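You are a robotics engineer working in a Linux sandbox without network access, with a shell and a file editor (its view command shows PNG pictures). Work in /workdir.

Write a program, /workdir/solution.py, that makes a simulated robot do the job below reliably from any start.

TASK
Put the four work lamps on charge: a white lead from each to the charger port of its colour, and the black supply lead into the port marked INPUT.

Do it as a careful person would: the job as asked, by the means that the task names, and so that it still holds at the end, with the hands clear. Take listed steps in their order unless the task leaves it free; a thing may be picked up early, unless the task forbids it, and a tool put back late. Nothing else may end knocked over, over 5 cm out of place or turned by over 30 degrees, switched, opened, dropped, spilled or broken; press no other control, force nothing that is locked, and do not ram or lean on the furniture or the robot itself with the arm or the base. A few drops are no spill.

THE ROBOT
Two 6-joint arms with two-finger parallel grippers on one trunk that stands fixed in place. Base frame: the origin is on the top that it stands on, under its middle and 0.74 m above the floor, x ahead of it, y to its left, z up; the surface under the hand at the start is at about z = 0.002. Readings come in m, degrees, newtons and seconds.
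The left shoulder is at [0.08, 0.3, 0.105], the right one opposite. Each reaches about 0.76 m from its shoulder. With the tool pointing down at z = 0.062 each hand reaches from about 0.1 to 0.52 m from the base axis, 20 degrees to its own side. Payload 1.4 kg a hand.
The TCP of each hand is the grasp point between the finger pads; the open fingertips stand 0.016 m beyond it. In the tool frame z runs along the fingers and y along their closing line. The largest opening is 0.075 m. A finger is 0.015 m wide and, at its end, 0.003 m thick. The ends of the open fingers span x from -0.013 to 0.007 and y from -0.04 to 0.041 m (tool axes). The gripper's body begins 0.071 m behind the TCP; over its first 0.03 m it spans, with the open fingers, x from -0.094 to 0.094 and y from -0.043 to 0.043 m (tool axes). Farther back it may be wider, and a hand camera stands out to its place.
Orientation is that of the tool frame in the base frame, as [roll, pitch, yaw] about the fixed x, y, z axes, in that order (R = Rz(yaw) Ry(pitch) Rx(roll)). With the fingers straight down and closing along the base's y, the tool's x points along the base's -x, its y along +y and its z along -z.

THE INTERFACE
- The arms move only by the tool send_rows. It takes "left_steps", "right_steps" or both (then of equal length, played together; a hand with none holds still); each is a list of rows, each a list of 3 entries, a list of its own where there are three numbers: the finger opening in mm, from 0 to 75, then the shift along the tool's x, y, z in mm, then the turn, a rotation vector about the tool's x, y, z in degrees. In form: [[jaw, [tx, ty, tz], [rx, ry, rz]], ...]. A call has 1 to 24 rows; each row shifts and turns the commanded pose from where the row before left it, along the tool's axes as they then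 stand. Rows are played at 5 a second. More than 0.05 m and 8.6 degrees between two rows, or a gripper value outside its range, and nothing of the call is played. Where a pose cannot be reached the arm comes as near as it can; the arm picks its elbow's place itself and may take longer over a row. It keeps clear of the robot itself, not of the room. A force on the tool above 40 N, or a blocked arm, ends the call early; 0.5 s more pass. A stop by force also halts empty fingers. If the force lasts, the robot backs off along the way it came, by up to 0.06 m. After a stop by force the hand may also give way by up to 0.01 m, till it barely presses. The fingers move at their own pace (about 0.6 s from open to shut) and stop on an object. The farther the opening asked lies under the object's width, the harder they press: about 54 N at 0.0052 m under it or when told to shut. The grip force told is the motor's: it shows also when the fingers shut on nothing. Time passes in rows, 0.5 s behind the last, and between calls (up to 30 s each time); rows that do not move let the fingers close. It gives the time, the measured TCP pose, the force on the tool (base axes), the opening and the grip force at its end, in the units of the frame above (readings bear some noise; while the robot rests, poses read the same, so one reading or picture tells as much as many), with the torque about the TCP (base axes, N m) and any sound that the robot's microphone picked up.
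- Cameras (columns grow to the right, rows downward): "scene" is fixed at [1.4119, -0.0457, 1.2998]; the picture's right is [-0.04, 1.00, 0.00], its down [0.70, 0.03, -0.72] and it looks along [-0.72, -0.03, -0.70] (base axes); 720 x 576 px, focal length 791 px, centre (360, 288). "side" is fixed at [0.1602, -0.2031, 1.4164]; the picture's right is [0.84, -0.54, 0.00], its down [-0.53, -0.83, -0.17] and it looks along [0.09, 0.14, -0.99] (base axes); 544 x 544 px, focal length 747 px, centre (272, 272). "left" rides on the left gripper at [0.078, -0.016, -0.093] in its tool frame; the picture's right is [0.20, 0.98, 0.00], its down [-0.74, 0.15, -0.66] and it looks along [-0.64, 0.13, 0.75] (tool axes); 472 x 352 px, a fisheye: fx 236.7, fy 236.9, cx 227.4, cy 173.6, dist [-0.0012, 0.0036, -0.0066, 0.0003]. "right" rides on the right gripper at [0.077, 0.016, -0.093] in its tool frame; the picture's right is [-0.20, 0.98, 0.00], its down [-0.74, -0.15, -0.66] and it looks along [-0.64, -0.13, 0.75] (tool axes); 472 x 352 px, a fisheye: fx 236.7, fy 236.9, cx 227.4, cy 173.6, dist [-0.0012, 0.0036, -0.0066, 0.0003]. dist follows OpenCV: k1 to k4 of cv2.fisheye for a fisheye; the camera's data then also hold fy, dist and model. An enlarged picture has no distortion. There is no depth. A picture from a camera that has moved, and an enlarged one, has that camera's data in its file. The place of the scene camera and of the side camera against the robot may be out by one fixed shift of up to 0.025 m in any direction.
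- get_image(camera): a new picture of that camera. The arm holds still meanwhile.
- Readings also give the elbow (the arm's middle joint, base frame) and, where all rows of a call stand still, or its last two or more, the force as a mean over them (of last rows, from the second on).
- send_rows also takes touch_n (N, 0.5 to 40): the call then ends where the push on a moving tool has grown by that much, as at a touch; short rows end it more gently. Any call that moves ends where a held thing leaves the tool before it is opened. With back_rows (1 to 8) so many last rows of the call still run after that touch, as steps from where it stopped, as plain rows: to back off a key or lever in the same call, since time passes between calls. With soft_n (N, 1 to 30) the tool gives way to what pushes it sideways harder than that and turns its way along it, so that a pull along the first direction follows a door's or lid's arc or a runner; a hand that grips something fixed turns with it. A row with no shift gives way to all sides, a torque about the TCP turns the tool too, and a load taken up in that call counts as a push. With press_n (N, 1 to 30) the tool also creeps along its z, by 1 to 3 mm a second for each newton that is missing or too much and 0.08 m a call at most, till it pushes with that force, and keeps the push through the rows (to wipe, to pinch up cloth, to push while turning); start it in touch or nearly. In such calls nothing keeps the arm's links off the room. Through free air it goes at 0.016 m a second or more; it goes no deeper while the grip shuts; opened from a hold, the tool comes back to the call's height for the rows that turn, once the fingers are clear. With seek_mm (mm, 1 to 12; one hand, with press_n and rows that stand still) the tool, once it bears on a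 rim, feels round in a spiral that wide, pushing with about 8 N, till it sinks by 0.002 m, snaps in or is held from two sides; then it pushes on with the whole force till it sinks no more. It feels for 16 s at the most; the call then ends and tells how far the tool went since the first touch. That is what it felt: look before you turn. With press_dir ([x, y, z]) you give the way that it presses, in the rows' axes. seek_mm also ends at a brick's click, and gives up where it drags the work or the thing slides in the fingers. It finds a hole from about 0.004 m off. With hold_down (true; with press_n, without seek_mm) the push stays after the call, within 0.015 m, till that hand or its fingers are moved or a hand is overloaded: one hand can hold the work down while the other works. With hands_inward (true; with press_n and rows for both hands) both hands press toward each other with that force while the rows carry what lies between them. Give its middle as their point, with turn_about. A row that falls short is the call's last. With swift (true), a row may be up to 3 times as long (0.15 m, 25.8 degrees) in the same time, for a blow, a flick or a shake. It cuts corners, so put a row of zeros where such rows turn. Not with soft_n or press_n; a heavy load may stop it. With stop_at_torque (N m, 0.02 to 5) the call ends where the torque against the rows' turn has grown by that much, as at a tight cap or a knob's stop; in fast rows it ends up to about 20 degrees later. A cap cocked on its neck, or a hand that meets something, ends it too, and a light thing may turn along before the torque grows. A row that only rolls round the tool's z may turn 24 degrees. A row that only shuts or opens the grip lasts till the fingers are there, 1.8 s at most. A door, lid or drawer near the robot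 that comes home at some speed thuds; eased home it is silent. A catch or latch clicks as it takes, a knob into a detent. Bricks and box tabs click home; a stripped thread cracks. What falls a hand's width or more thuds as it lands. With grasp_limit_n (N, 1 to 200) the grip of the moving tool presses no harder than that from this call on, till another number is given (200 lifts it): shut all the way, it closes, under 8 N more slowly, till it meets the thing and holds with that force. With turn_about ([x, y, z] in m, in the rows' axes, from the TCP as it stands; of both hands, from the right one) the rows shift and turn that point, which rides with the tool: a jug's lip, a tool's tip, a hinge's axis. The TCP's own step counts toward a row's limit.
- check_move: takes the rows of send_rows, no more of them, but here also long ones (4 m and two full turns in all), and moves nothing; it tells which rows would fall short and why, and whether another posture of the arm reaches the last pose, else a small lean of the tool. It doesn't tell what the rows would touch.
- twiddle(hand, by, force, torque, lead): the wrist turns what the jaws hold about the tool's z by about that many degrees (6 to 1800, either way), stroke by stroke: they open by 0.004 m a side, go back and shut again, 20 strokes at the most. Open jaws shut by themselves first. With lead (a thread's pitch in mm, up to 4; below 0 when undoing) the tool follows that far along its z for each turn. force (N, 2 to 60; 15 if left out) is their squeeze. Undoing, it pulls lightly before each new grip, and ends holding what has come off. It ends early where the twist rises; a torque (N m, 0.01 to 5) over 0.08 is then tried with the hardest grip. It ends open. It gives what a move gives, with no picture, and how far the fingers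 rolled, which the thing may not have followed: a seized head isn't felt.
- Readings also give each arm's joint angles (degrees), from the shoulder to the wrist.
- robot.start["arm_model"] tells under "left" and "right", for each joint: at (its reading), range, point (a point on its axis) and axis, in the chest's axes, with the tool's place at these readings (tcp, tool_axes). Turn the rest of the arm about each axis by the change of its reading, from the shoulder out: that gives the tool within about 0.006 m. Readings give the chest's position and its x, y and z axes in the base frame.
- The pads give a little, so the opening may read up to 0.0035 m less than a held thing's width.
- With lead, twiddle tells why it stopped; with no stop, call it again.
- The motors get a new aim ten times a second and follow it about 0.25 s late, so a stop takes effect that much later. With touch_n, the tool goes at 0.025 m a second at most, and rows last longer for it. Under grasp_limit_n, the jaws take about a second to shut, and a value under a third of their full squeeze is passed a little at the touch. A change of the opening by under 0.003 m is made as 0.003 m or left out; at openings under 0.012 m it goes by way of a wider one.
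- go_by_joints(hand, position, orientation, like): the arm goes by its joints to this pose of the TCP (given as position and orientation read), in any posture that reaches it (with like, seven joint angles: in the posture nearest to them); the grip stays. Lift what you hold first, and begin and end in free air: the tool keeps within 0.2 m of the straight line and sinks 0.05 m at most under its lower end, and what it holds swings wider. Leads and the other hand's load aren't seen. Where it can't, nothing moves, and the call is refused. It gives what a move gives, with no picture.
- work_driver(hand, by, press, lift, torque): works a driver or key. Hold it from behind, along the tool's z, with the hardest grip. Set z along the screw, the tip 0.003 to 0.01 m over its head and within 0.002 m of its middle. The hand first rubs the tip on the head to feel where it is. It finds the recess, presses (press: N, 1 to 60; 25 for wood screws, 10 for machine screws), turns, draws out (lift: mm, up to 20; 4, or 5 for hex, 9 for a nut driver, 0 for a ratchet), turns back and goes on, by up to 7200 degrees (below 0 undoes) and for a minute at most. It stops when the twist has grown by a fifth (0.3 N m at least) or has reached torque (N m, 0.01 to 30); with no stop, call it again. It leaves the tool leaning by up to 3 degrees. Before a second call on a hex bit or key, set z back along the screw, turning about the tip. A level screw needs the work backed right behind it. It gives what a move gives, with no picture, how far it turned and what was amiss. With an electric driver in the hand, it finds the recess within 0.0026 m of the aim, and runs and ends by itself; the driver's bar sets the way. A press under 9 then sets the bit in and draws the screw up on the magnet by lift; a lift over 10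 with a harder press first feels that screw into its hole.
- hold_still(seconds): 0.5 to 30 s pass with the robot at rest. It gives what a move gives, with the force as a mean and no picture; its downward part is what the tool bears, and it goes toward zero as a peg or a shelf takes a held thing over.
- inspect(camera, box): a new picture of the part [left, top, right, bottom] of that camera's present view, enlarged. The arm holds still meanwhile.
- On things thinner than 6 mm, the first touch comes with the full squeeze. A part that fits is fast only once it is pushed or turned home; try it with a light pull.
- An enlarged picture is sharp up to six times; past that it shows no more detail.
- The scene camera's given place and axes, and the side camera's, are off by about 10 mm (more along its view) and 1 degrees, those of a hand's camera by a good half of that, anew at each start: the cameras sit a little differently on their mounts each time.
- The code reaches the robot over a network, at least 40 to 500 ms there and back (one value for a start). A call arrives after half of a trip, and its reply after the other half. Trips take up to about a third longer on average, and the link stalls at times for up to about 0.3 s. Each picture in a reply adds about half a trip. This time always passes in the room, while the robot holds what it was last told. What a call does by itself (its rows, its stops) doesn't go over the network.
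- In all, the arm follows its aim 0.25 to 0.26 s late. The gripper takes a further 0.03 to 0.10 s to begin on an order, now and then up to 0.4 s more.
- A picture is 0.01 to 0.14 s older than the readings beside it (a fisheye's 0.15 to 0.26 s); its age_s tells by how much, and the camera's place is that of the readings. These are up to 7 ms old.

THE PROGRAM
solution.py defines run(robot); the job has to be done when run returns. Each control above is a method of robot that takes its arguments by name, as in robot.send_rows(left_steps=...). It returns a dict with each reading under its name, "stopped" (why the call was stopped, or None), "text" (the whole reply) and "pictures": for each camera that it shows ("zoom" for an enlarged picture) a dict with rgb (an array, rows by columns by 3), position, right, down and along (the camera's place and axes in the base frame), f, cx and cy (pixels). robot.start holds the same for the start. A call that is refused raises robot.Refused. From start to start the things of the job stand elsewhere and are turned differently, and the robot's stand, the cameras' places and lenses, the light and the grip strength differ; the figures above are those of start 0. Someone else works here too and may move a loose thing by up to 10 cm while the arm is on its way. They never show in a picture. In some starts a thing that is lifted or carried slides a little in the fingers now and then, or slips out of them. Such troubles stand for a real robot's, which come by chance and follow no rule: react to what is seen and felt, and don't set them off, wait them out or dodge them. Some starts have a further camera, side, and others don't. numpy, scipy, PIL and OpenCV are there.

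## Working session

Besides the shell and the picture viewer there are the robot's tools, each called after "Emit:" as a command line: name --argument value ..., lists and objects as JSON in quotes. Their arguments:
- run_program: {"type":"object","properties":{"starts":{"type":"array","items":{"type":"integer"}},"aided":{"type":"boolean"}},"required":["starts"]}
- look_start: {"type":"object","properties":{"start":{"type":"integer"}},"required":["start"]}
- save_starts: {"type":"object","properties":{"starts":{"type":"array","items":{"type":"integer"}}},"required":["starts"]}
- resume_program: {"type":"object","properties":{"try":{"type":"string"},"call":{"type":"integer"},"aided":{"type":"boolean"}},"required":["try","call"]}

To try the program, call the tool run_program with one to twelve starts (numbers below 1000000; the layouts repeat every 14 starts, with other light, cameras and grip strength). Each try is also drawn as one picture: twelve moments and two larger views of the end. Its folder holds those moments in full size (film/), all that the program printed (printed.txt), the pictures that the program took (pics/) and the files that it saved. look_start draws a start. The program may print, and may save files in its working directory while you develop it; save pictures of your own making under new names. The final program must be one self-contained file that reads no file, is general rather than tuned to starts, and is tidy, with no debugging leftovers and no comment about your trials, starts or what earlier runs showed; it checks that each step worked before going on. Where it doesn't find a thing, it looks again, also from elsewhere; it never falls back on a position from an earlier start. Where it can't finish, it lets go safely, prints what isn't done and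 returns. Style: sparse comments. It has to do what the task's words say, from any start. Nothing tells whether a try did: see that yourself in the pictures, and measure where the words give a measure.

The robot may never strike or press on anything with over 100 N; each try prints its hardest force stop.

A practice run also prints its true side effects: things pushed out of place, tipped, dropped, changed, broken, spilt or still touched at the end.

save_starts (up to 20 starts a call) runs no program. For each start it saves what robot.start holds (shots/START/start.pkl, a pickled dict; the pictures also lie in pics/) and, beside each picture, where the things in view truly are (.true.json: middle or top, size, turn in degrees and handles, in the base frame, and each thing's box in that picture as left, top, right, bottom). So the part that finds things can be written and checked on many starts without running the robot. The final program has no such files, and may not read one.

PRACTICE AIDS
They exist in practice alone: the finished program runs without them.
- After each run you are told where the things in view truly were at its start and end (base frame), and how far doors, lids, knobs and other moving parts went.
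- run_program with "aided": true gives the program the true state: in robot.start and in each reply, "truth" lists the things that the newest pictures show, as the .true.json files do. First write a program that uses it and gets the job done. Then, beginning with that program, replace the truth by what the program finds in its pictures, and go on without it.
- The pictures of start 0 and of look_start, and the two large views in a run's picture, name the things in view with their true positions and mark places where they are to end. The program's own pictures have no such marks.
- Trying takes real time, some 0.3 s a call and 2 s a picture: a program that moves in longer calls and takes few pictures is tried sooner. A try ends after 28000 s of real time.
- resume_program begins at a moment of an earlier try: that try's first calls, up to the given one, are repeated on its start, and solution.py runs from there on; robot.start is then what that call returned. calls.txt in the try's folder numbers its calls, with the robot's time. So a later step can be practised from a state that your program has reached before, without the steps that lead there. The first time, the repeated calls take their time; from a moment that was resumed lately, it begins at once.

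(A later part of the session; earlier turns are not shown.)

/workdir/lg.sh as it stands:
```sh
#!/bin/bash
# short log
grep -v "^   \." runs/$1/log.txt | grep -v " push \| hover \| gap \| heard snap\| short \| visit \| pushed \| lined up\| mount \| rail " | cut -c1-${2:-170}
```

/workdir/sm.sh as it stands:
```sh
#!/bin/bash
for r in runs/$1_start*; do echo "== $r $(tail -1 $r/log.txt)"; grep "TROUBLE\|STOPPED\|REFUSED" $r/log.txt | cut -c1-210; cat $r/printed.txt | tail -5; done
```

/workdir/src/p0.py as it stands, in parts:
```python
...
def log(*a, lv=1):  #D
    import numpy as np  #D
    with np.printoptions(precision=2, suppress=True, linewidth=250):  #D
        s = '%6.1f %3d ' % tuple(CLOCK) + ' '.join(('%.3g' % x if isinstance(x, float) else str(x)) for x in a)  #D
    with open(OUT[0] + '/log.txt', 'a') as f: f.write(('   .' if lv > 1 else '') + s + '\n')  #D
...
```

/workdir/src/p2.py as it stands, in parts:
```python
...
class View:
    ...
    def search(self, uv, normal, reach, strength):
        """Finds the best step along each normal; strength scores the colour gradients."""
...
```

Emit:
run_program --starts '[30,32,33,35,37,38]'

```text
start 30: the program ran to its end; ended at 739 s after 623 calls; force stops 0; side effects: none; picture: runs/022_start30/film.png
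truly, at the start (base frame, m): white lead middle [0.391, -0.332, 0.004]; white flat plug middle [0.283, -0.324, 0.007], turned 100.0 degrees; white round plug middle [0.292, -0.377, 0.007], turned 100.0 degrees; white lead middle [0.434, -0.149, 0.004]; white flat plug middle [0.326, -0.164, 0.007], turned 112.0 degrees; white round plug middle [0.346, -0.214, 0.007], turned 112.0 degrees; white lead middle [0.455, 0.071, 0.004]; white flat plug middle [0.351, 0.04, 0.007], turned 92.0 degrees; white round plug middle [0.348, 0.094, 0.007], turned 92.0 degrees; white lead middle [0.382, 0.21, 0.004]; white flat plug middle [0.273, 0.203, 0.007], turned 79.0 degrees; white round plug middle [0.283, 0.256, 0.007], turned 79.0 degrees; black supply lead middle [0.348, -0.025, 0.004]; black round plug middle [0.295, -0.095, 0.007], turned 96.0 degrees; lantern deck middle [0.382, 0.468, 0.028], turned 82.0 degrees; led board middle [0.211, 0.382, 0.043], turned 90.0 degrees
truly, at the end (base frame, m): white lead middle [0.332, -0.281, 0.014]; white flat plug middle [0.234, -0.179, 0.028], turned 90.0 degrees; white round plug middle [0.233, -0.376, 0.028], turned 90.0 degrees; white lead middle [0.335, -0.169, 0.013]; white flat plug middle [0.234, -0.083, 0.028], turned 90.0 degrees; white round plug middle [0.233, -0.249, 0.027], turned 90.0 degrees; white lead middle [0.323, -0.023, 0.015]; white flat plug middle [0.234, -0.147, 0.028], turned 90.0 degrees; white round plug middle [0.233, 0.101, 0.028], turned 90.0 degrees; white lead middle [0.32, 0.079, 0.014]; white flat plug middle [0.234, -0.051, 0.028], turned 90.0 degrees; white round plug middle [0.233, 0.208, 0.028], turned 91.0 degrees; black supply lead middle [0.321, -0.047, 0.007]; black round plug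 middle [0.233, -0.115, 0.027], turned 90.0 degrees; lantern deck middle [0.382, 0.468, 0.028], turned 82.0 degrees; led board middle [0.211, 0.382, 0.043], turned 90.0 degrees

start 32: the program ran to its end; ended at 1358 s after 960 calls; force stops 0; side effects: none; picture: runs/022_start32/film.png
truly, at the start (base frame, m): white lead middle [0.417, -0.486, 0.004]; white flat plug middle [0.33, -0.431, 0.007], turned 66.0 degrees; white round plug middle [0.304, -0.475, 0.007], turned 73.0 degrees; white lead middle [0.405, -0.38, 0.004]; white flat plug middle [0.326, -0.307, 0.007], turned 59.0 degrees; white round plug middle [0.299, -0.353, 0.007], turned 62.0 degrees; white lead middle [0.419, 0.008, 0.004]; white flat plug middle [0.315, -0.024, 0.007], turned 93.0 degrees; white round plug middle [0.312, 0.03, 0.007], turned 93.0 degrees; white lead middle [0.331, 0.128, 0.004]; white flat plug middle [0.241, 0.066, 0.007], turned 110.0 degrees; white round plug middle [0.222, 0.117, 0.007], turned 110.0 degrees; black supply lead middle [0.348, -0.124, 0.004]; black round plug middle [0.297, -0.184, 0.007], turned 86.0 degrees; lantern deck middle [0.382, 0.368, 0.028], turned 82.0 degrees; led board middle [0.211, 0.282, 0.043], turned 90.0 degrees
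truly, at the end (base frame, m): white lead middle [0.333, -0.379, 0.014]; white flat plug middle [0.238, -0.279, 0.028], turned 91.0 degrees; white round plug middle [0.233, -0.479, 0.027], turned 90.0 degrees; white lead middle [0.333, -0.28, 0.014]; white flat plug middle [0.234, -0.183, 0.028], turned 90.0 degrees; white round plug middle [0.233, -0.372, 0.028], turned 90.0 degrees; white lead middle [0.397, -0.045, 0.005]; white flat plug middle [0.289, -0.104, 0.007], turned 103.0 degrees; white round plug middle [0.296, -0.019, 0.007], turned 93.0 degrees; white lead middle [0.428, 0.127, 0.004]; white flat plug middle [0.357, 0.073, 0.007], turned 94.0 degrees; white round plug middle [0.304, 0.121, 0.007], turned 90.0 degrees; black supply lead middle [0.321, -0.145, 0.008]; black round plug middle [0.233, -0.215, 0.028], turned 91.0 degrees; lantern deck middle [0.382, 0.368, 0.028], turned 82.0 degrees; led board middle [0.211, 0.282, 0.043], turned 90.0 degrees
Not plugged in: red port, green lamp, green port, blue lamp, blue port (last trouble: a plug is not home)

start 33: the program ran to its end; ended at 761 s after 696 calls; force stops 0; side effects: none; picture: runs/022_start33/film.png
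truly, at the start (base frame, m): white lead middle [0.467, -0.339, 0.004]; white flat plug middle [0.357, -0.343, 0.007], turned 107.0 degrees; white round plug middle [0.373, -0.395, 0.007], turned 107.0 degrees; white lead middle [0.491, -0.224, 0.002]; white flat plug middle [0.399, -0.165, 0.007], turned 72.0 degrees; white round plug middle [0.382, -0.216, 0.007], turned 72.0 degrees; white lead middle [0.402, 0.011, 0.004]; white flat plug middle [0.297, -0.021, 0.007], turned 93.0 degrees; white round plug middle [0.294, 0.033, 0.007], turned 93.0 degrees; white lead middle [0.425, 0.171, 0.004]; white flat plug middle [0.318, 0.146, 0.007], turned 89.0 degrees; white round plug middle [0.319, 0.2, 0.007], turned 89.0 degrees; black supply lead middle [0.347, -0.023, 0.005]; black round plug middle [0.294, -0.085, 0.007], turned 85.0 degrees; lantern deck middle [0.382, 0.468, 0.028], turned 82.0 degrees; yellow work lamp middle [0.207, -0.263, 0.028], turned 84.0 degrees
truly, at the end (base frame, m): white lead middle [0.33, -0.284, 0.014]; white flat plug middle [0.234, -0.179, 0.028], turned 90.0 degrees; white round plug middle [0.233, -0.386, 0.028], turned 90.0 degrees; white lead middle [0.333, -0.176, 0.013]; white flat plug middle [0.234, -0.083, 0.028], turned 90.0 degrees; white round plug middle [0.233, -0.263, 0.028], turned 91.0 degrees; white lead middle [0.323, -0.023, 0.014]; white flat plug middle [0.234, -0.147, 0.028], turned 90.0 degrees; white round plug middle [0.233, 0.098, 0.028], turned 91.0 degrees; white lead middle [0.321, 0.076, 0.014]; white flat plug middle [0.234, -0.051, 0.028], turned 90.0 degrees; white round plug middle [0.233, 0.201, 0.028], turned 91.0 degrees; black supply lead middle [0.321, -0.05, 0.009]; black round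 plug middle [0.233, -0.115, 0.028], turned 90.0 degrees; lantern deck middle [0.382, 0.468, 0.028], turned 82.0 degrees; yellow work lamp middle [0.185, -0.263, 0.028], turned 90.0 degrees

start 35: the program ran to its end; ended at 807 s after 672 calls; force stops 0; side effects: none; picture: runs/022_start35/film.png
truly, at the start (base frame, m): white lead middle [0.447, -0.338, 0.004]; white flat plug middle [0.338, -0.347, 0.007], turned 105.0 degrees; white round plug middle [0.355, -0.397, 0.007], turned 110.0 degrees; white lead middle [0.494, -0.235, 0.002]; white flat plug middle [0.379, -0.206, 0.007], turned 80.0 degrees; white round plug middle [0.397, -0.263, 0.007], turned 91.0 degrees; white lead middle [0.378, -0.043, 0.004]; white flat plug middle [0.269, -0.057, 0.007], turned 83.0 degrees; white round plug middle [0.275, -0.004, 0.007], turned 83.0 degrees; white lead middle [0.397, 0.106, 0.004]; white flat plug middle [0.289, 0.089, 0.007], turned 85.0 degrees; white round plug middle [0.294, 0.143, 0.007], turned 85.0 degrees; black supply lead middle [0.35, -0.038, 0.006]; black round plug middle [0.309, -0.139, 0.007], turned 90.0 degrees; lantern deck middle [0.382, 0.468, 0.028], turned 82.0 degrees; led board middle [0.211, 0.382, 0.043], turned 90.0 degrees
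truly, at the end (base frame, m): white lead middle [0.33, -0.286, 0.014]; white flat plug middle [0.234, -0.179, 0.028], turned 90.0 degrees; white round plug middle [0.233, -0.391, 0.028], turned 91.0 degrees; white lead middle [0.334, -0.172, 0.013]; white flat plug middle [0.234, -0.083, 0.028], turned 90.0 degrees; white round plug middle [0.233, -0.257, 0.028], turned 90.0 degrees; white lead middle [0.323, -0.025, 0.014]; white flat plug middle [0.234, -0.147, 0.028], turned 90.0 degrees; white round plug middle [0.233, 0.1, 0.028], turned 89.0 degrees; white lead middle [0.322, 0.075, 0.014]; white flat plug middle [0.234, -0.051, 0.028], turned 90.0 degrees; white round plug middle [0.233, 0.199, 0.028], turned 90.0 degrees; black supply lead middle [0.318, -0.023, 0.007]; black round plug middle [0.233, -0.115, 0.028], turned 90.0 degrees; lantern deck middle [0.382, 0.468, 0.028], turned 82.0 degrees; led board middle [0.211, 0.382, 0.043], turned 90.0 degrees

start 37: the program ran to its end; ended at 836 s after 738 calls; force stops 0; side effects: none; picture: runs/022_start37/film.png
truly, at the start (base frame, m): white lead middle [0.425, -0.318, 0.004]; white flat plug middle [0.316, -0.332, 0.007], turned 112.0 degrees; white round plug middle [0.336, -0.382, 0.007], turned 112.0 degrees; white lead middle [0.351, -0.189, 0.004]; white flat plug middle [0.245, -0.164, 0.007], turned 91.0 degrees; white round plug middle [0.245, -0.218, 0.007], turned 91.0 degrees; white lead middle [0.423, 0.091, 0.004]; white flat plug middle [0.314, 0.077, 0.007], turned 83.0 degrees; white round plug middle [0.321, 0.131, 0.007], turned 83.0 degrees; white lead middle [0.296, 0.186, 0.004]; white flat plug middle [0.187, 0.179, 0.007], turned 79.0 degrees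; white round plug middle [0.197, 0.232, 0.007], turned 79.0 degrees; black supply lead middle [0.36, -0.025, 0.004]; black round plug middle [0.334, -0.106, 0.007], turned 87.0 degrees; lantern deck middle [0.382, 0.468, 0.028], turned 82.0 degrees; yellow work lamp middle [0.201, -0.281, 0.028], turned 93.0 degrees
truly, at the end (base frame, m): white lead middle [0.33, -0.286, 0.014]; white flat plug middle [0.234, -0.179, 0.028], turned 90.0 degrees; white round plug middle [0.234, -0.39, 0.028], turned 90.0 degrees; white lead middle [0.331, -0.185, 0.013]; white flat plug middle [0.234, -0.083, 0.028], turned 90.0 degrees; white round plug middle [0.233, -0.282, 0.028], turned 91.0 degrees; white lead middle [0.326, -0.03, 0.015]; white flat plug middle [0.234, -0.147, 0.028], turned 90.0 degrees; white round plug middle [0.233, 0.088, 0.028], turned 89.0 degrees; white lead middle [0.321, 0.076, 0.015]; white flat plug middle [0.234, -0.051, 0.028], turned 90.0 degrees; white round plug middle [0.233, 0.2, 0.028], turned 90.0 degrees; black supply lead middle [0.321, -0.045, 0.007]; black round plug middle [0.234, -0.115, 0.028], turned 90.0 degrees; lantern deck middle [0.382, 0.468, 0.028], turned 82.0 degrees; led board middle [0.211, 0.382, 0.043], turned 90.0 degrees

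start 38: the program ran to its end; ended at 1257 s after 1045 calls; force stops 0; side effects: none; picture: runs/022_start38/film.png
truly, at the start (base frame, m): white lead middle [0.426, -0.427, 0.004]; white flat plug middle [0.353, -0.346, 0.007], turned 56.0 degrees; white round plug middle [0.323, -0.39, 0.007], turned 56.0 degrees; white lead middle [0.426, -0.218, 0.004]; white flat plug middle [0.321, -0.247, 0.007], turned 120.0 degrees; white round plug middle [0.347, -0.294, 0.007], turned 120.0 degrees; white lead middle [0.501, 0.108, 0.0]; white flat plug middle [0.418, 0.038, 0.007], turned 116.0 degrees; white round plug middle [0.395, 0.086, 0.007], turned 116.0 degrees; white lead middle [0.421, 0.134, 0.006]; white flat plug middle [0.315, 0.093, 0.007], turned 82.0 degrees; white round plug middle [0.322, 0.147, 0.007], turned 82.0 degrees; black supply lead middle [0.348, -0.047, 0.004]; black round plug middle [0.308, -0.154, 0.007], turned 82.0 degrees; lantern deck middle [0.382, 0.468, 0.028], turned 82.0 degrees; yellow work lamp middle [0.212, -0.267, 0.028], turned 88.0 degrees
truly, at the end (base frame, m): white lead middle [0.332, -0.279, 0.015]; white flat plug middle [0.236, -0.179, 0.029], turned 89.0 degrees; white round plug middle [0.233, -0.379, 0.028], turned 90.0 degrees; white lead middle [0.333, -0.177, 0.013]; white flat plug middle [0.234, -0.083, 0.028], turned 90.0 degrees; white round plug middle [0.233, -0.267, 0.028], turned 90.0 degrees; white lead middle [0.326, -0.029, 0.015]; white flat plug middle [0.234, -0.147, 0.028], turned 91.0 degrees; white round plug middle [0.233, 0.087, 0.028], turned 90.0 degrees; white lead middle [0.322, 0.078, 0.015]; white flat plug middle [0.234, -0.051, 0.028], turned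 90.0 degrees; white round plug middle [0.233, 0.196, 0.028], turned 90.0 degrees; black supply lead middle [0.322, -0.038, 0.008]; black round plug middle [0.233, -0.115, 0.028], turned 90.0 degrees; lantern deck middle [0.382, 0.468, 0.028], turned 82.0 degrees; led board middle [0.211, 0.382, 0.043], turned 90.0 degrees
Not plugged in: red port (last trouble: a plug is not home)
```

```bash
cd /workdir; ./sm.sh 022
```

```text
== runs/022_start30  739.1 623 END []
 394.6 303 TROUBLE serve a plug shifted in the fingers serve/insert/line_up
== runs/022_start32 1357.5 960 END ['red port', 'green lamp', 'green port', 'blue lamp', 'blue port']
 238.0 113 STOPPED left None ["left hand out of reach, approached as far as the arm canrow 4 (row 4: the arm would meet the robot's body; short by 0.005 m and 0.0 degrees)"] [-0.9 -0.3  3.1] 0.0747
 238.0 113 TROUBLE settle a move was cut short settle/carry/move
 293.9 155 STOPPED right stopped in row 5 (right hand): the arm was blocked; the commanded pose is now the measured one [] [ 0.  -0.8 -1.1] 0.0085
 587.2 397 STOPPED right stopped in row 3 (right hand): the arm was blocked; the commanded pose is now the measured one [] [-0.1 -0.9 -1.1] 0.015
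 596.3 418 STOPPED right None ["right hand out of reach, approached as far as the arm canrow 5 (row 5: the arm would meet the robot's body; short by 0.004 m and 1.0 degrees)"] [16.2 -1.4 -3.2] 0.015
 611.8 460 STOPPED right None ["right hand out of reach, approached as far as the arm canrow 1 (row 1: the arm would meet the robot's body; short by 0.025 m and 6.0 degrees)"] [14.7 -0.4 -3.1] 0.015
 614.1 464 STOPPED right None ["right hand out of reach, approached as far as the arm canrow 1 (row 1: the arm would meet the robot's body; short by 0.02 m and 5.0 degrees)"] [14.3 -0.8 -3.7] 0.015
 619.9 471 STOPPED right None ["right hand out of reach, approached as far as the arm canrow 1 (row 1: the arm would meet the robot's body; short by 0.011 m and 1.0 degrees)"] [ 9.3 -1.2 -5.7] 0.0238
 619.9 471 TROUBLE serve a move was cut short serve/insert/let_go/move
 623.9 474 STOPPED right None ['right hand out of reach, approached as far as the arm canrow 2 (row 2: joint 4 at its end (1 is at the shoulder); short by 0.003 m and 0.0 degrees)'] [-0.9 -1.5  0.1] 0.0339
 623.9 474 TROUBLE serve a move was cut short withdraw/rise/move
 626.6 477 REFUSED go_by_joints it found no way there; nothing moved
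 626.6 477 TROUBLE serve it found no way there; nothing moved withdraw/rise/<lambda>/_call
 684.9 508 TROUBLE serve the lamp has been moved serve/insert
 729.6 531 TROUBLE serve the lamp has been moved serve/insert
 774.1 554 TROUBLE serve the lamp has been moved serve/insert
 803.2 570 STOPPED left None ["left hand out of reach, approached as far as the arm canrow 4 (row 4: the arm would meet the robot's body; short by 0.006 m and 0.0 degrees)"] [-0.6  0.8  2.3] 0.0747
 803.2 570 TROUBLE serve a move was cut short serve/settle/carry/move
 817.5 581 STOPPED left None ["left hand out of reach, approached as far as the arm canrow 5 (row 5: the arm would meet the robot's body; short by 0.005 m and 0.0 degrees)"] [0.2 0.6 2.7] 0.0747
 817.5 581 TROUBLE serve a move was cut short serve/settle/carry/move
 831.7 592 STOPPED left None ["left hand out of reach, approached as far as the arm canrow 4 (row 4: the arm would meet the robot's body; short by 0.004 m and 0.0 degrees)"] [0.1 0.5 2.8] 0.0747
 831.7 592 TROUBLE serve a move was cut short serve/settle/carry/move
 865.5 611 TROUBLE serve the lamp has been moved serve/insert
 908.1 633 TROUBLE serve the lamp has been moved serve/insert
 952.5 656 TROUBLE serve the lamp has been moved serve/insert
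 981.2 672 STOPPED left None ["left hand out of reach, approached as far as the arm canrow 3 (row 3: the arm would meet the robot's body; short by 0.005 m and 0.0 degrees)"] [ 0.8 -0.6  2.8] 0.0747
 981.2 672 TROUBLE serve a move was cut short serve/settle/carry/move
 997.7 685 STOPPED left None ["left hand out of reach, approached as far as the arm canrow 4 (row 4: the arm would meet the robot's body; short by 0.006 m and 0.0 degrees)"] [-0.1  0.1  1.8] 0.0747
 997.7 685 TROUBLE serve a move was cut short serve/settle/carry/move
1011.7 696 STOPPED left None ["left hand out of reach, approached as far as the arm canrow 4 (row 4: the arm would meet the robot's body; short by 0.006 m and 0.0 degrees)"] [0.3 0.1 2. ] 0.0747
1011.7 696 TROUBLE serve a move was cut short serve/settle/carry/move
1115.0 774 TROUBLE confirm a plug is not home confirm
1226.1 860 TROUBLE confirm a plug is not home confirm
1337.6 946 TROUBLE confirm a plug is not home confirm
Not plugged in: red port, green lamp, green port, blue lamp, blue port (last trouble: a plug is not home)
== runs/022_start33  761.4 696 END []
 274.8 202 STOPPED right None ["right hand out of reach, approached as far as the arm canrow 2 (row 2: the arm would meet the robot's body; short by 0.003 m and 4.0 degrees)"] [17.8  3.5 -0.8] 0.0084
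 278.0 206 STOPPED right None ["right hand out of reach, approached as far as the arm canrow 1 (row 1: the arm would meet the robot's body; short by 0.01 m and 1.0 degrees)"] [14.9  2.2 -1.8] 0.0186
 278.0 206 TROUBLE serve a move was cut short serve/insert/let_go/move
 281.2 209 STOPPED right None ['right hand out of reach, approached as far as the arm canrow 2 (row 2: joint 4 at its end (1 is at the shoulder); short by 0.015 m and 0.0 degrees)'] [-1.5  0.   0.7] 0.0285
 281.2 209 TROUBLE serve a move was cut short withdraw/rise/move
 283.4 212 REFUSED go_by_joints it found no way there; nothing moved
 283.4 212 TROUBLE serve it found no way there; nothing moved withdraw/rise/<lambda>/_call
 335.1 259 TROUBLE serve a plug shifted in the fingers serve/insert/line_up
 455.8 388 STOPPED right stopped in row 3 (right hand): the arm was blocked; the commanded pose is now the measured one [] [-0.4  0.7 -1. ] 0.0084
 458.7 391 STOPPED right stopped in row 7 (right hand): the arm was blocked; the commanded pose is now the measured one [] [1.  0.8 0.4] 0.0084
== runs/022_start35  807.4 672 END []
== runs/022_start37  835.6 738 END []
 318.5 218 STOPPED right None ["right hand out of reach, approached as far as the arm canrow 2 (row 2: the arm would meet the robot's body; short by 0.006 m and 7.0 degrees)"] [ 7.5  2.2 -0.9] 0.0086
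 319.7 222 STOPPED right None ["right hand out of reach, approached as far as the arm canrow 1 (row 1: the arm would meet the robot's body; short by 0.03 m and 7.0 degrees)"] [ 8.2  2.7 -1.3] 0.0086
 320.9 226 STOPPED right None ["right hand out of reach, approached as far as the arm canrow 1 (row 1: the arm would meet the robot's body; short by 0.013 m and 5.0 degrees)"] [ 6.3 -0.8 -1.7] 0.0086
 322.4 232 STOPPED right None ["right hand out of reach, approached as far as the arm canrow 1 (row 1: the arm would meet the robot's body; short by 0.017 m and 7.0 degrees)"] [ 6.7 -0.3 -1.9] 0.0086
 323.6 236 STOPPED right None ["right hand out of reach, approached as far as the arm canrow 1 (row 1: the arm would meet the robot's body; short by 0.029 m and 7.0 degrees)"] [ 7.3 -1.3 -2.6] 0.0086
 327.4 244 STOPPED right None ["right hand out of reach, approached as far as the arm canrow 3 (row 3: the arm would meet the robot's body; short by 0.003 m and 5.0 degrees)"] [18.   1.3 -0.5] 0.0086
 330.6 248 STOPPED right None ["right hand out of reach, approached as far as the arm canrow 1 (row 1: the arm would meet the robot's body; short by 0.008 m and 1.0 degrees)"] [12.5  1.2 -1.8] 0.0185
 330.6 248 TROUBLE serve a move was cut short serve/insert/let_go/move
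 333.7 251 STOPPED right None ['right hand out of reach, approached as far as the arm canrow 2 (row 2: joint 4 at its end (1 is at the shoulder); short by 0.014 m and 0.0 degrees)'] [-0.7 -0.4  1.6] 0.0284
 333.7 251 TROUBLE serve a move was cut short withdraw/rise/move
 335.7 254 REFUSED go_by_joints it found no way there; nothing moved
 335.7 254 TROUBLE serve it found no way there; nothing moved withdraw/rise/<lambda>/_call
 363.1 276 TROUBLE serve a plug shifted in the fingers serve/insert/line_up
 473.4 391 STOPPED right stopped in row 3 (right hand): the arm was blocked; the commanded pose is now the measured one [] [ 0.6 -0.6 -1.4] 0.0083
== runs/022_start38 1256.9 1045 END ['red port']
 627.9 452 STOPPED right stopped in row 3 (right hand): the arm was blocked; the commanded pose is now the measured one [] [ 0.2  0.9 -1.6] 0.015
 631.1 455 STOPPED right stopped in row 7 (right hand): the arm was blocked; the commanded pose is now the measured one [] [-1.3  0.7 -1.7] 0.015
 634.2 458 STOPPED right stopped in row 8 (right hand): the arm was blocked; the commanded pose is now the measured one [] [ 0.3  1.  -1.9] 0.015
 637.3 461 STOPPED right stopped in row 8 (right hand): the arm was blocked; the commanded pose is now the measured one [] [ 1.3  0.7 -1.4] 0.015
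 639.8 465 STOPPED right None ["right hand out of reach, approached as far as the arm canrow 5 (row 5: the arm would meet the robot's body; short by 0.015 m and 4.0 degrees)"] [19.5  1.6  0.5] 0.015
 658.2 533 STOPPED right None ['right hand out of reach, approached as far as the arm canrow 1 (row 1: joint 4 at its end (1 is at the shoulder); short by 0.007 m and 0.0 degrees)'] [ 10.   -6.7 -15.1] 0.0698
 658.2 533 TROUBLE serve a move was cut short serve/confirm/check/depth_in/travel/rise/move
 661.5 536 STOPPED right None ['right hand out of reach, approached as far as the arm canrow 1 (row 1: joint 4 at its end (1 is at the shoulder); short by 0.023 m and 1.0 degrees)'] [  9.5  -5.9 -17.8] 0.0746
 661.5 536 TROUBLE serve a move was cut short withdraw/rise/move
 664.6 539 STOPPED right None ['right hand out of reach, approached as far as the arm canrow 1 (row 1: joint 4 at its end (1 is at the shoulder); short by 0.023 m and 1.0 degrees)'] [  7.6  -3.9 -14.4] 0.0749
 664.6 539 TROUBLE serve a move was cut short withdraw/rise/move
 666.6 541 STOPPED right None ['right hand out of reach, approached as far as the arm canrow 1 (row 1: joint 4 at its end (1 is at the shoulder); short by 0.021 m and 2.0 degrees)'] [  7.3  -4.1 -13.6] 0.0749
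 666.6 541 TROUBLE serve a move was cut short rise/move
 667.5 542 STOPPED right None ['right hand out of reach, approached as far as the arm canrow 1 (row 1: joint 4 at its end (1 is at the shoulder); short by 0.019 m and 2.0 degrees)'] [  7.   -3.4 -14.3] 0.0749
 667.5 542 TROUBLE serve a move was cut short serve/settle/visit/use/travel/rise/move
 671.0 545 STOPPED right stopped in row 2 (right hand): the arm was blocked; the commanded pose is now the measured one ['right hand out of reach, approached as far as the arm canrow 1 (row 1: joint 4 at its en
 671.0 545 TROUBLE serve a move was cut short withdraw/rise/move
1006.1 823 TROUBLE confirm a plug is not home confirm
1123.6 927 TROUBLE confirm a plug is not home confirm
1240.3 1031 TROUBLE confirm a plug is not home confirm
Not plugged in: red port (last trouble: a plug is not home)
```

```bash
cd /workdir && sed -n '/SERVE red port/,/SERVE green lamp/p' runs/022_start38/log.txt | grep " push \|STOPPED\|seated\|hold \|lined\|heard" | cut -c1-130 | head -60; echo; grep " push \|STOPPED\|seated\|hold \|lined\|heard" runs/022_start38/log.txt | awk '$2>740 && $2<825' | cut -c1-130
```

```text
 600.7 424 hold flat [ 0.08 -0.17  0.23 -2.92  0.14 -0.24] 0.985 15
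 609.0 431 hold flat [ 0.82 -5.93 -0.38 -2.96  0.12 -0.5 ] 0.735 15
 615.9 438 lined up [-1.75 -0.21 -0.05]
 620.1 442 push 5 [0. 0. 0.] [1.95 0.52 0.48] [ 0.2 -1.4 -1. ]
 621.8 444 push 8 [0. 0. 0.] [2.74 0.28 0.5 ] [ 4.2  0.5 -2.4]
 623.6 447 push 11 [0. 0. 0.] [2.73 0.27 0.49] [ 9.1 -1.8 -2. ]
 625.5 450 push 14 [0. 0. 0.] [2.73 0.27 0.49] [10.8 -2.2 -4.2]
 627.9 452 STOPPED right stopped in row 3 (right hand): the arm was blocked; the commanded pose is now the measured one [] [ 0.2  
 627.9 453 push 17 [0. 0. 0.] [2.78 0.26 0.49] [ 0.2  0.9 -1.6]
 631.1 455 STOPPED right stopped in row 7 (right hand): the arm was blocked; the commanded pose is now the measured one [] [-1.3  
 631.1 456 push 20 [0. 0. 0.] [2.79 0.26 0.49] [-1.3  0.7 -1.7]
 634.2 458 STOPPED right stopped in row 8 (right hand): the arm was blocked; the commanded pose is now the measured one [] [ 0.3  
 634.2 459 push 23 [0. 0. 0.] [6.43 0.13 0.25] [ 0.3  1.  -1.9]
 637.3 461 STOPPED right stopped in row 8 (right hand): the arm was blocked; the commanded pose is now the measured one [] [ 1.3  
 637.3 462 push 23 [0. 0. 0.] [6.55 0.15 0.19] [ 1.3  0.7 -1.4]
 639.8 465 STOPPED right None ["right hand out of reach, approached as far as the arm canrow 5 (row 5: the arm would meet the robo
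 639.8 466 push 24 [0.   0.   0.04] [6.56 0.15 0.21] [19.5  1.6  0.5]
 658.2 533 STOPPED right None ['right hand out of reach, approached as far as the arm canrow 1 (row 1: joint 4 at its end (1 is at
 661.5 536 STOPPED right None ['right hand out of reach, approached as far as the arm canrow 1 (row 1: joint 4 at its end (1 is at
 664.6 539 STOPPED right None ['right hand out of reach, approached as far as the arm canrow 1 (row 1: joint 4 at its end (1 is at
 666.6 541 STOPPED right None ['right hand out of reach, approached as far as the arm canrow 1 (row 1: joint 4 at its end (1 is at

 915.5 743 seated green lamp 9.56 1
 922.8 747 seated blue port 9.2 1
 925.2 750 seated yellow port 9.17 1
 927.7 753 seated INPUT 8.21 1
 930.2 756 seated green port 9.23 1
 932.6 759 seated red port 6.52 1
 935.1 762 seated red port 6.41 1
 945.0 770 hold flat [-0.03 -0.01 -0.2   3.94 -0.18 -2.19] 0.157 15.4
 951.8 776 seated red port 6.5 1
 954.0 779 seated red port 6.46 1
 964.0 787 hold flat [ 0.1   0.01  0.32  4.43  0.01 -0.65] 0.145 15
 970.7 793 seated red port 6.61 1
 972.9 796 seated red port 6.38 1
 983.2 804 hold flat [-0.02 -0.15  0.04  3.13 -0.04 -1.23] 0.15 15
 990.0 810 seated red port 6.5 1
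 992.3 813 seated red port 6.43 1
1002.3 821 hold flat [-0.05 -0.26 -0.12  3.13 -0.09 -1.85] 0.148 15.4
```

```bash
cd /workdir && cat > t40.py <<'E'
import glob,re,sys
for f in sorted(sum((glob.glob(f'runs/{r}_start*/log.txt') for r in sys.argv[1:]),[])):
    cur=None; out=[]
    for l in open(f):
        if l.startswith('   .'): continue
        if 'SERVE' in l: cur=l.split('SERVE ')[1].strip(); seq=[]
        m=re.search(r'push (\d+) \[(.*?)\] \[(.*?)\] \[(.*?)\]',l)
        if m: seq.append((int(m[1]),any(float(x) for x in m[2].split()),float(m[3].split()[0]),float(m[4].split()[0])))
        if 'seated' in l and cur and seq:
            k=next((i for i,s in enumerate(seq) if s[2]>8.5),None)
            out.append('%s:%s'%(cur[0]+cur.split()[-1][0].upper(), 'X%d'%max(s[0] for s in seq) if k is None else '%d%s'%(seq[k][0],'w%d'%sum(s[1] for s in seq[:k+1]) if any(s[1] for s in seq[:k+1]) else '')))
            cur=None
    print(f[5:-8],' '.join(out))
E
python t40.py 021 022
```

```text
021_start2 II:11 yL:11 yP:17 rL:14 rP:24w1 gL:17w1 bL:17w1 bP:17
021_start3 II:14 yL:16w1 yP:11 rL:17w1 rP:14 gL:17w1 gP:14 bL:17w1 bP:14
022_start30 II:17w1 yL:11 yP:14 rL:14 rP:17 gL:14 gP:17 bL:17w1 bP:17
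022_start32 II:17w1 yL:16w2 yP:17 rL:17w2
022_start33 II:17w1 yP:20 rL:20w1 rP:14 gL:17w1 gP:17 bL:17w1 bP:20
022_start35 II:17w1 yL:18w2 rL:14 bL:17w1 yP:14 rP:11 gL:14 gP:23 bP:14
022_start37 II:17w1 yP:20 rL:20w2 rP:14 gL:17w2 gP:17 bL:17w1 bP:14
022_start38 II:17w1 bL:14 yL:14w1 yP:17 rL:17w1 gL:17w1 gP:14 bP:17
```

```bash
cd /workdir && cat > t41.py <<'E'
import glob,re,sys,pickle,numpy as np
from scipy.spatial.transform import Rotation as Ro
np.set_printoptions(precision=1,suppress=True,linewidth=200)
rows=[]
for d in sorted(sum((glob.glob(f'runs/{r}_start*') for r in sys.argv[1:]),[])):
    P=[(int(l.split()[1]),int(l.split()[3]),l) for l in open(d+'/log.txt') if not l.startswith('   .') and ' push ' in l]
    def load(n): return pickle.load(open(f'{d}/tape/{n:03d}.pkl','rb'))
    for n,F,l in P:
        if F<14: continue
        k=n
        while load(k)[0]!='send_rows': k-=1
        j=k-1
        while load(j)[0]!='send_rows': j-=1
        _,g,r=load(k); _,_,r0=load(j)
        key=list(g)[0]; s=key[:-6]
        mv=np.linalg.norm(np.array(r[s+'_position'])-r0[s+'_position'])*1000
        sh=np.array([x[1] for x in g[key]]); tu=np.array([x[2] for x in g[key]])
        rows.append((F,'BLOCK' if r['stopped'] else '',d[5:],k,s,len(sh),'shift %.0f turn %.0f moved %.1f dt %.1f'%(np.linalg.norm(sh,axis=1).sum(),np.linalg.norm(tu,axis=1).sum(),mv,r['t']-r0['t']),np.array(r[s+'_joint angles'])[[0,1,3,4]]))
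for r in sorted(rows,key=lambda r:(r[0],r[1])):
    if r[0]>=16 and (r[1] or r[5]==3) : print(*r)
E
python t41.py 021 022
```

```text
16 BLOCK 021_start3 173 right 3 shift 3 turn 2 moved 4.1 dt 1.9 [ 10.3  -8.7 132.1  55.8]
16 BLOCK 022_start32 397 right 3 shift 7 turn 3 moved 3.8 dt 3.2 [  6.1 -10.  132.8  54.8]
17  021_start2 209 right 3 shift 19 turn 4 moved 4.7 dt 1.4 [ 44.   11.6 111.7  58.3]
17  021_start2 296 right 3 shift 21 turn 5 moved 2.1 dt 1.4 [ 27.8   0.5 124.2  57.5]
17  021_start2 494 right 3 shift 17 turn 4 moved 3.5 dt 1.4 [ 46.9  18.7 103.   62.6]
17  021_start2 497 right 3 shift 3 turn 0 moved 2.5 dt 1.5 [ 47.1  18.7 103.1  62.9]
17  021_start3 161 right 3 shift 22 turn 5 moved 2.7 dt 1.6 [ 10.   -6.5 130.9  57. ]
17  021_start3 412 left 3 shift 2 turn 1 moved 0.1 dt 1.5 [ 42.7   8.2 115.6  57.4]
17  022_start30 139 right 3 shift 2 turn 0 moved 0.2 dt 1.7 [ 38.9   7.5 117.   57.6]
17  022_start30 349 right 3 shift 20 turn 5 moved 3.4 dt 1.6 [ 26.7   4.3 121.5  60.1]
17  022_start30 352 right 3 shift 3 turn 0 moved 2.6 dt 1.7 [ 26.7   4.3 121.7  60.4]
17  022_start30 355 right 3 shift 2 turn 0 moved 1.5 dt 1.6 [ 26.7   4.3 121.9  60.4]
17  022_start30 453 right 3 shift 20 turn 5 moved 5.3 dt 1.6 [ 36.3   2.7 121.2  58.1]
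17  022_start30 572 left 3 shift 18 turn 4 moved 3.7 dt 1.7 [57.7 34.5 78.1 68.9]
17  022_start30 575 left 3 shift 3 turn 0 moved 3.3 dt 1.6 [58.  34.5 78.1 69.2]
17  022_start32 283 right 3 shift 21 turn 5 moved 4.8 dt 2.6 [ 29.6  -3.1 126.9  55. ]
17  022_start33 315 right 3 shift 19 turn 4 moved 1.3 dt 1.5 [ 46.4  12.4 109.7  57.2]
17  022_start33 541 right 3 shift 20 turn 5 moved 5.0 dt 1.5 [ 38.6   0.9 122.4  54.8]
17  022_start33 645 left 3 shift 18 turn 4 moved 1.0 dt 1.5 [57.1 34.4 78.8 69. ]
17  022_start35 201 right 3 shift 22 turn 5 moved 1.3 dt 2.2 [ 12.5  -5.9 130.3  56.9]
17  022_start35 545 right 3 shift 19 turn 5 moved 0.8 dt 1.8 [ 36.4   3.9 120.1  56.6]
17  022_start37 324 right 3 shift 19 turn 4 moved 1.1 dt 1.5 [ 45.8  14.2 108.5  59.3]
17  022_start37 452 right 3 shift 19 turn 5 moved 1.3 dt 1.5 [ 30.5  -0.4 125.   56.3]
17  022_start37 572 right 3 shift 20 turn 5 moved 5.0 dt 1.5 [ 37.8   1.8 122.1  55.6]
17  022_start38 329 right 3 shift 18 turn 4 moved 3.0 dt 1.9 [ 43.6  12.2 111.   59. ]
17  022_start38 332 right 3 shift 3 turn 0 moved 2.5 dt 1.9 [ 43.7  12.1 111.2  59.2]
17  022_start38 335 right 3 shift 2 turn 0 moved 0.2 dt 1.9 [ 43.7  12.  111.3  59.1]
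17  022_start38 722 left 3 shift 18 turn 4 moved 5.5 dt 1.8 [59.  34.1 78.9 67.5]
17 BLOCK 022_start32 155 right 5 shift 17 turn 23 moved 7.7 dt 3.3 [ 21.3  -6.3 130.   54.5]
17 BLOCK 022_start33 388 right 3 shift 4 turn 2 moved 6.1 dt 2.2 [-21.7  -6.9 130.1  54.3]
17 BLOCK 022_start37 391 right 3 shift 4 turn 2 moved 5.2 dt 2.3 [-22.   -7.1 129.6  53.9]
17 BLOCK 022_start38 452 right 3 shift 21 turn 5 moved 3.6 dt 2.4 [ 29.4  -5.3 128.4  52.5]
20  021_start2 299 right 3 shift 20 turn 5 moved 3.0 dt 1.5 [ 27.8   0.5 124.6  57.6]
20  021_start3 415 left 3 shift 17 turn 4 moved 3.7 dt 1.4 [ 42.8   8.  116.1  57.4]
20  022_start30 142 right 3 shift 17 turn 4 moved 0.8 dt 1.6 [ 39.    7.6 117.   57.9]
20  022_start30 358 right 3 shift 19 turn 5 moved 1.1 dt 1.7 [ 26.8   4.3 122.1  60.5]
20  022_start32 161 right 3 shift 23 turn 6 moved 2.7 dt 2.4 [ 22.3  -6.4 130.3  55.5]
20  022_start33 318 right 3 shift 18 turn 4 moved 4.2 dt 1.6 [ 46.7  12.4 109.9  57.5]
20  022_start33 321 right 3 shift 4 turn 0 moved 2.0 dt 1.5 [ 46.8  12.4 110.   57.7]
20  022_start33 324 right 3 shift 2 turn 0 moved 0.8 dt 1.5 [ 46.8  12.3 110.3  57.5]
20  022_start33 648 left 3 shift 17 turn 4 moved 4.8 dt 1.5 [57.6 34.4 78.9 69.4]
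20  022_start35 548 right 3 shift 19 turn 5 moved 2.7 dt 1.7 [ 36.5   3.9 120.4  56.7]
20  022_start37 327 right 3 shift 18 turn 4 moved 3.8 dt 1.7 [ 46.1  14.2 108.6  59.6]
20  022_start37 330 right 3 shift 3 turn 0 moved 2.0 dt 1.6 [ 46.1  14.2 108.8  59.8]
20  022_start37 333 right 3 shift 2 turn 0 moved 0.3 dt 1.5 [ 46.2  14.2 108.8  59.8]
20  022_start38 338 right 3 shift 17 turn 4 moved 0.9 dt 2.0 [ 43.9  12.  111.4  59.2]
20 BLOCK 022_start33 391 right 7 shift 135 turn 34 moved 1.1 dt 2.9 [-21.7  -6.7 130.1  54.5]
20 BLOCK 022_start38 455 right 7 shift 134 turn 33 moved 0.7 dt 3.2 [ 29.4  -5.2 128.4  52.6]
23  021_start2 302 right 3 shift 20 turn 5 moved 1.0 dt 1.4 [ 27.8   0.5 124.6  57.8]
23  022_start33 327 right 3 shift 17 turn 4 moved 2.3 dt 1.6 [ 46.9  12.2 110.5  57.6]
23  022_start35 551 right 3 shift 20 turn 5 moved 5.0 dt 1.8 [ 36.5   3.9 120.8  57.3]
23  022_start37 336 right 3 shift 16 turn 4 moved 2.4 dt 1.6 [ 46.2  14.2 109.2  59.9]
23 BLOCK 021_start2 315 right 8 shift 147 turn 36 moved 0.4 dt 2.9 [ 28.   -0.3 125.   56.7]
23 BLOCK 022_start38 458 right 8 shift 153 turn 38 moved 4.2 dt 3.1 [ 29.5  -4.7 128.2  53.7]
23 BLOCK 022_start38 461 right 8 shift 153 turn 36 moved 0.3 dt 3.1 [ 29.5  -5.2 128.5  53.3]
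24 BLOCK 021_start2 306 right 3 shift 6 turn 2 moved 4.4 dt 1.6 [ 27.9   0.4 124.4  57.2]
24 BLOCK 021_start2 310 right 8 shift 153 turn 36 moved 0.5 dt 2.7 [ 28.   -0.3 125.   56.7]
```

```bash
cd /workdir && sed -n '/SERVE red port/,/SERVE green lamp/p' runs/022_start32/log.txt | grep " push \|STOPPED\|seated\|hold \|lined\|heard" | cut -c1-100 | head -40; ./lg.sh 022_start32 | sed -n '1,45p'; python - <<'E'
import pickle
n,g,r=pickle.load(open('/workdir/runs/022_start32/tape/000.pkl','rb'))
print(r['arm_model']['right'])
E
```

```text
 552.1 364 hold flat [-0.42 -0.27 -0.1  -2.88 -0.01 -0.24] 0.871 15
 561.9 371 hold flat [-0.48 -0.44 -0.11 -2.88  0.   -0.28] 0.826 15
 567.3 376 lined up [-3.22  0.03 -0.43]
 572.1 380 push 5 [0. 0. 0.] [ 2.55 -0.35  0.68] [1.8 1.  2. ]
 574.3 382 push 5 [0. 0. 0.] [ 2.6  -0.32  0.67] [ 3.4  0.  -0.1]
 576.4 384 push 8 [0. 0. 0.] [ 2.69 -0.3   0.68] [ 5.4 -0.4  1.1]
 578.8 387 push 11 [0. 0. 0.] [ 4.04 -0.16  0.7 ] [ 9.5  0.3 -1.9]
 581.1 390 push 14 [0. 0. 0.] [ 4.1  -0.18  0.69] [11.6 -1.3 -1. ]
 584.0 394 push 15 [0. 0. 0.] [ 4.22 -0.14  0.72] [12.8 -1.1 -1.1]
 587.2 397 STOPPED right stopped in row 3 (right hand): the arm was blocked; the commanded pose is n
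 587.2 398 push 16 [0.   0.   0.04] [ 4.35 -0.12  0.71] [-0.1 -0.9 -1.1]
 596.3 418 STOPPED right None ["right hand out of reach, approached as far as the arm canrow 5 (row 
 596.3 419 push 16 [0.   0.   0.04] [ 4.42 -0.08  0.74] [16.2 -1.4 -3.2]
 611.8 460 STOPPED right None ["right hand out of reach, approached as far as the arm canrow 1 (row 
 611.8 461 push 7 [0.   0.   0.04] [ 4.66 -0.04  0.78] [14.7 -0.4 -3.1]
 614.1 464 STOPPED right None ["right hand out of reach, approached as far as the arm canrow 1 (row 
 614.1 465 push 8 [ 0.    0.   -0.04] [ 4.7  -0.04  0.81] [14.3 -0.8 -3.7]
 619.9 471 STOPPED right None ["right hand out of reach, approached as far as the arm canrow 1 (row 
 623.9 474 STOPPED right None ['right hand out of reach, approached as far as the arm canrow 2 (row 
  23.1  14 charger (203 -205 54, -3) ['red', 'green', 'yellow', 'blue']
  26.6  16 lamp yellow (192 -373 54, -4)
  26.6  16 lamp red (180 -481 54, -2)
  38.2  21 lamp green (213 -12 54, -1)
  45.8  25 lamp blue (89 89 54, -6)
 166.9  74 pair [49, 46, 41, 49]
 166.9  74 plug flat (304 -6 8, 179) 0.973 (301 31 6, 179)
 166.9  74 plug flat (316 -296 6, 146) 0.962 (290 -351 6, 149)
 166.9  74 plug flat (316 -431 6, 153) 0.935 (290 -479 6, 161)
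 166.9  74 plug flat (232 67 6, -163) 0.915 (210 121 5, -163)
 166.9  74 plug round (210 121 5, -163) 0.911 (232 67 6, -163)
 166.9  74 plug round (290 -479 6, 161) 0.907 (316 -431 6, 153)
 166.9  74 plug round (301 31 6, 179) 0.898 (304 -6 8, 179)
 166.9  74 plug round (290 -351 6, 149) 0.887 (316 -296 6, 146)
 166.9  74 plug black (275 -160 6, 173) 0.81 
 171.8  76 refind round (210 121 5, -163) -> (208 115 4, -163) 0.909
 189.9  86 lay [330.   122.16] [330.   132.16] 0.02
 200.2  92 refind flat (232 67 6, -163) -> (229 64 4, -161) 0.926
 218.3 102 lay [360.    72.16] [360.    72.16] 0
 233.2 110 over lamp [  0.03   0.78   0.01   1.88  -0.18 -36.43]
 235.7 112 over lamp [  0.02   0.17   0.01   0.79  -0.26 -22.37]
 243.3 117 SERVE INPUT
 250.3 120 refind black (275 -160 6, 173) -> (283 -172 7, 174) 0.742
 261.2 126 hold black [-0.02  0.19 -0.39 -1.24 -0.04 -0.7 ] 0.899 8.5
 270.3 133 hold black [-0.07  0.02 -0.29 -1.23 -0.02 -0.63] 0.738 8.5
 293.9 155 STOPPED right stopped in row 5 (right hand): the arm was blocked; the commanded pose is now the measured one [] [ 0.  -0.8 -1.1] 0.0085
 310.0 170 seated INPUT 8.6 1
 310.0 170 SERVE yellow lamp
 317.0 174 refind round (290 -351 6, 149) -> (289 -349 6, 149) 0.901
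 331.0 182 hold round [ 0.07  0.11 -0.4  -0.97 -0.01 -0.05] 0.85 8.5
 340.8 189 hold round [ 0.03 -0.01 -0.23 -1.09 -0.02 -0.17] 0.825 8.5
 395.4 243 seated yellow lamp 9.46 1
 395.4 243 SERVE yellow port
 401.5 247 refind flat (316 -296 6, 146) -> (317 -299 5, 148) 0.979
 412.4 253 hold flat [-0.54 -0.69  0.02  0.36  0.04 -0.14] 0.974 15
 422.1 260 hold flat [-0.48 -0.8  -0.07  0.33  0.01 -0.18] 0.987 15
 456.8 292 seated yellow port 9.2 1
 456.8 292 SERVE red lamp
 464.9 296 refind round (290 -479 6, 161) -> (292 -476 5, 161) 0.889
 479.2 304 hold round [ 0.03  0.61 -0.17 -0.14  0.04 -0.34] 0.915 8.5
 488.5 311 hold round [-0.05  0.65 -0.19 -0.33  0.03 -0.65] 0.89 8.5
 534.8 354 seated red lamp 9.75 1
 534.8 354 SERVE red port
 541.0 358 refind flat (316 -431 6, 153) -> (318 -429 5, 158) 0.977
 552.1 364 hold flat [-0.42 -0.27 -0.1  -2.88 -0.01 -0.24] 0.871 15
{'at': [0.54, 25.65, 0.0, 73.43, 81.77, 89.45, 0.73], 'range': [[-148.0, 173.0], [-88.0, 118.0], [0.0, 0.0], [2.0, 175.0], [-88.0, 88.0], [2.0, 178.0], [-118.0, 118.0]], 'point': [[0.06, -0.3, -0.0409], [0.08, -0.2998, 0.0], [0.08, -0.2998, 0.0], [0.1943, -0.2987, 0.238], [0.4457, -0.2964, 0.2586], [0.484, -0.296, 0.184], [0.444, -0.2961, 0.1493]], 'axis': [[0.0, 0.0, 1.0], [-0.0094, 1.0, 0.0], [0.0, 0.0, 0.0], [-0.0094, 1.0, 0.0], [-0.0094, 1.0, 0.0], [-0.9998, -0.0094, 0.015], [-0.0151, 0.0095, -0.9998]], 'slides': [False, False, False, False, False, False, False], 'tcp': [0.3981, -0.2947, 0.019], 'tool_axes': [[-0.9999, 0.0033, 0.0151], [0.0034, 1.0, 0.0095], [-0.0151, 0.0095, -0.9998]]}
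```

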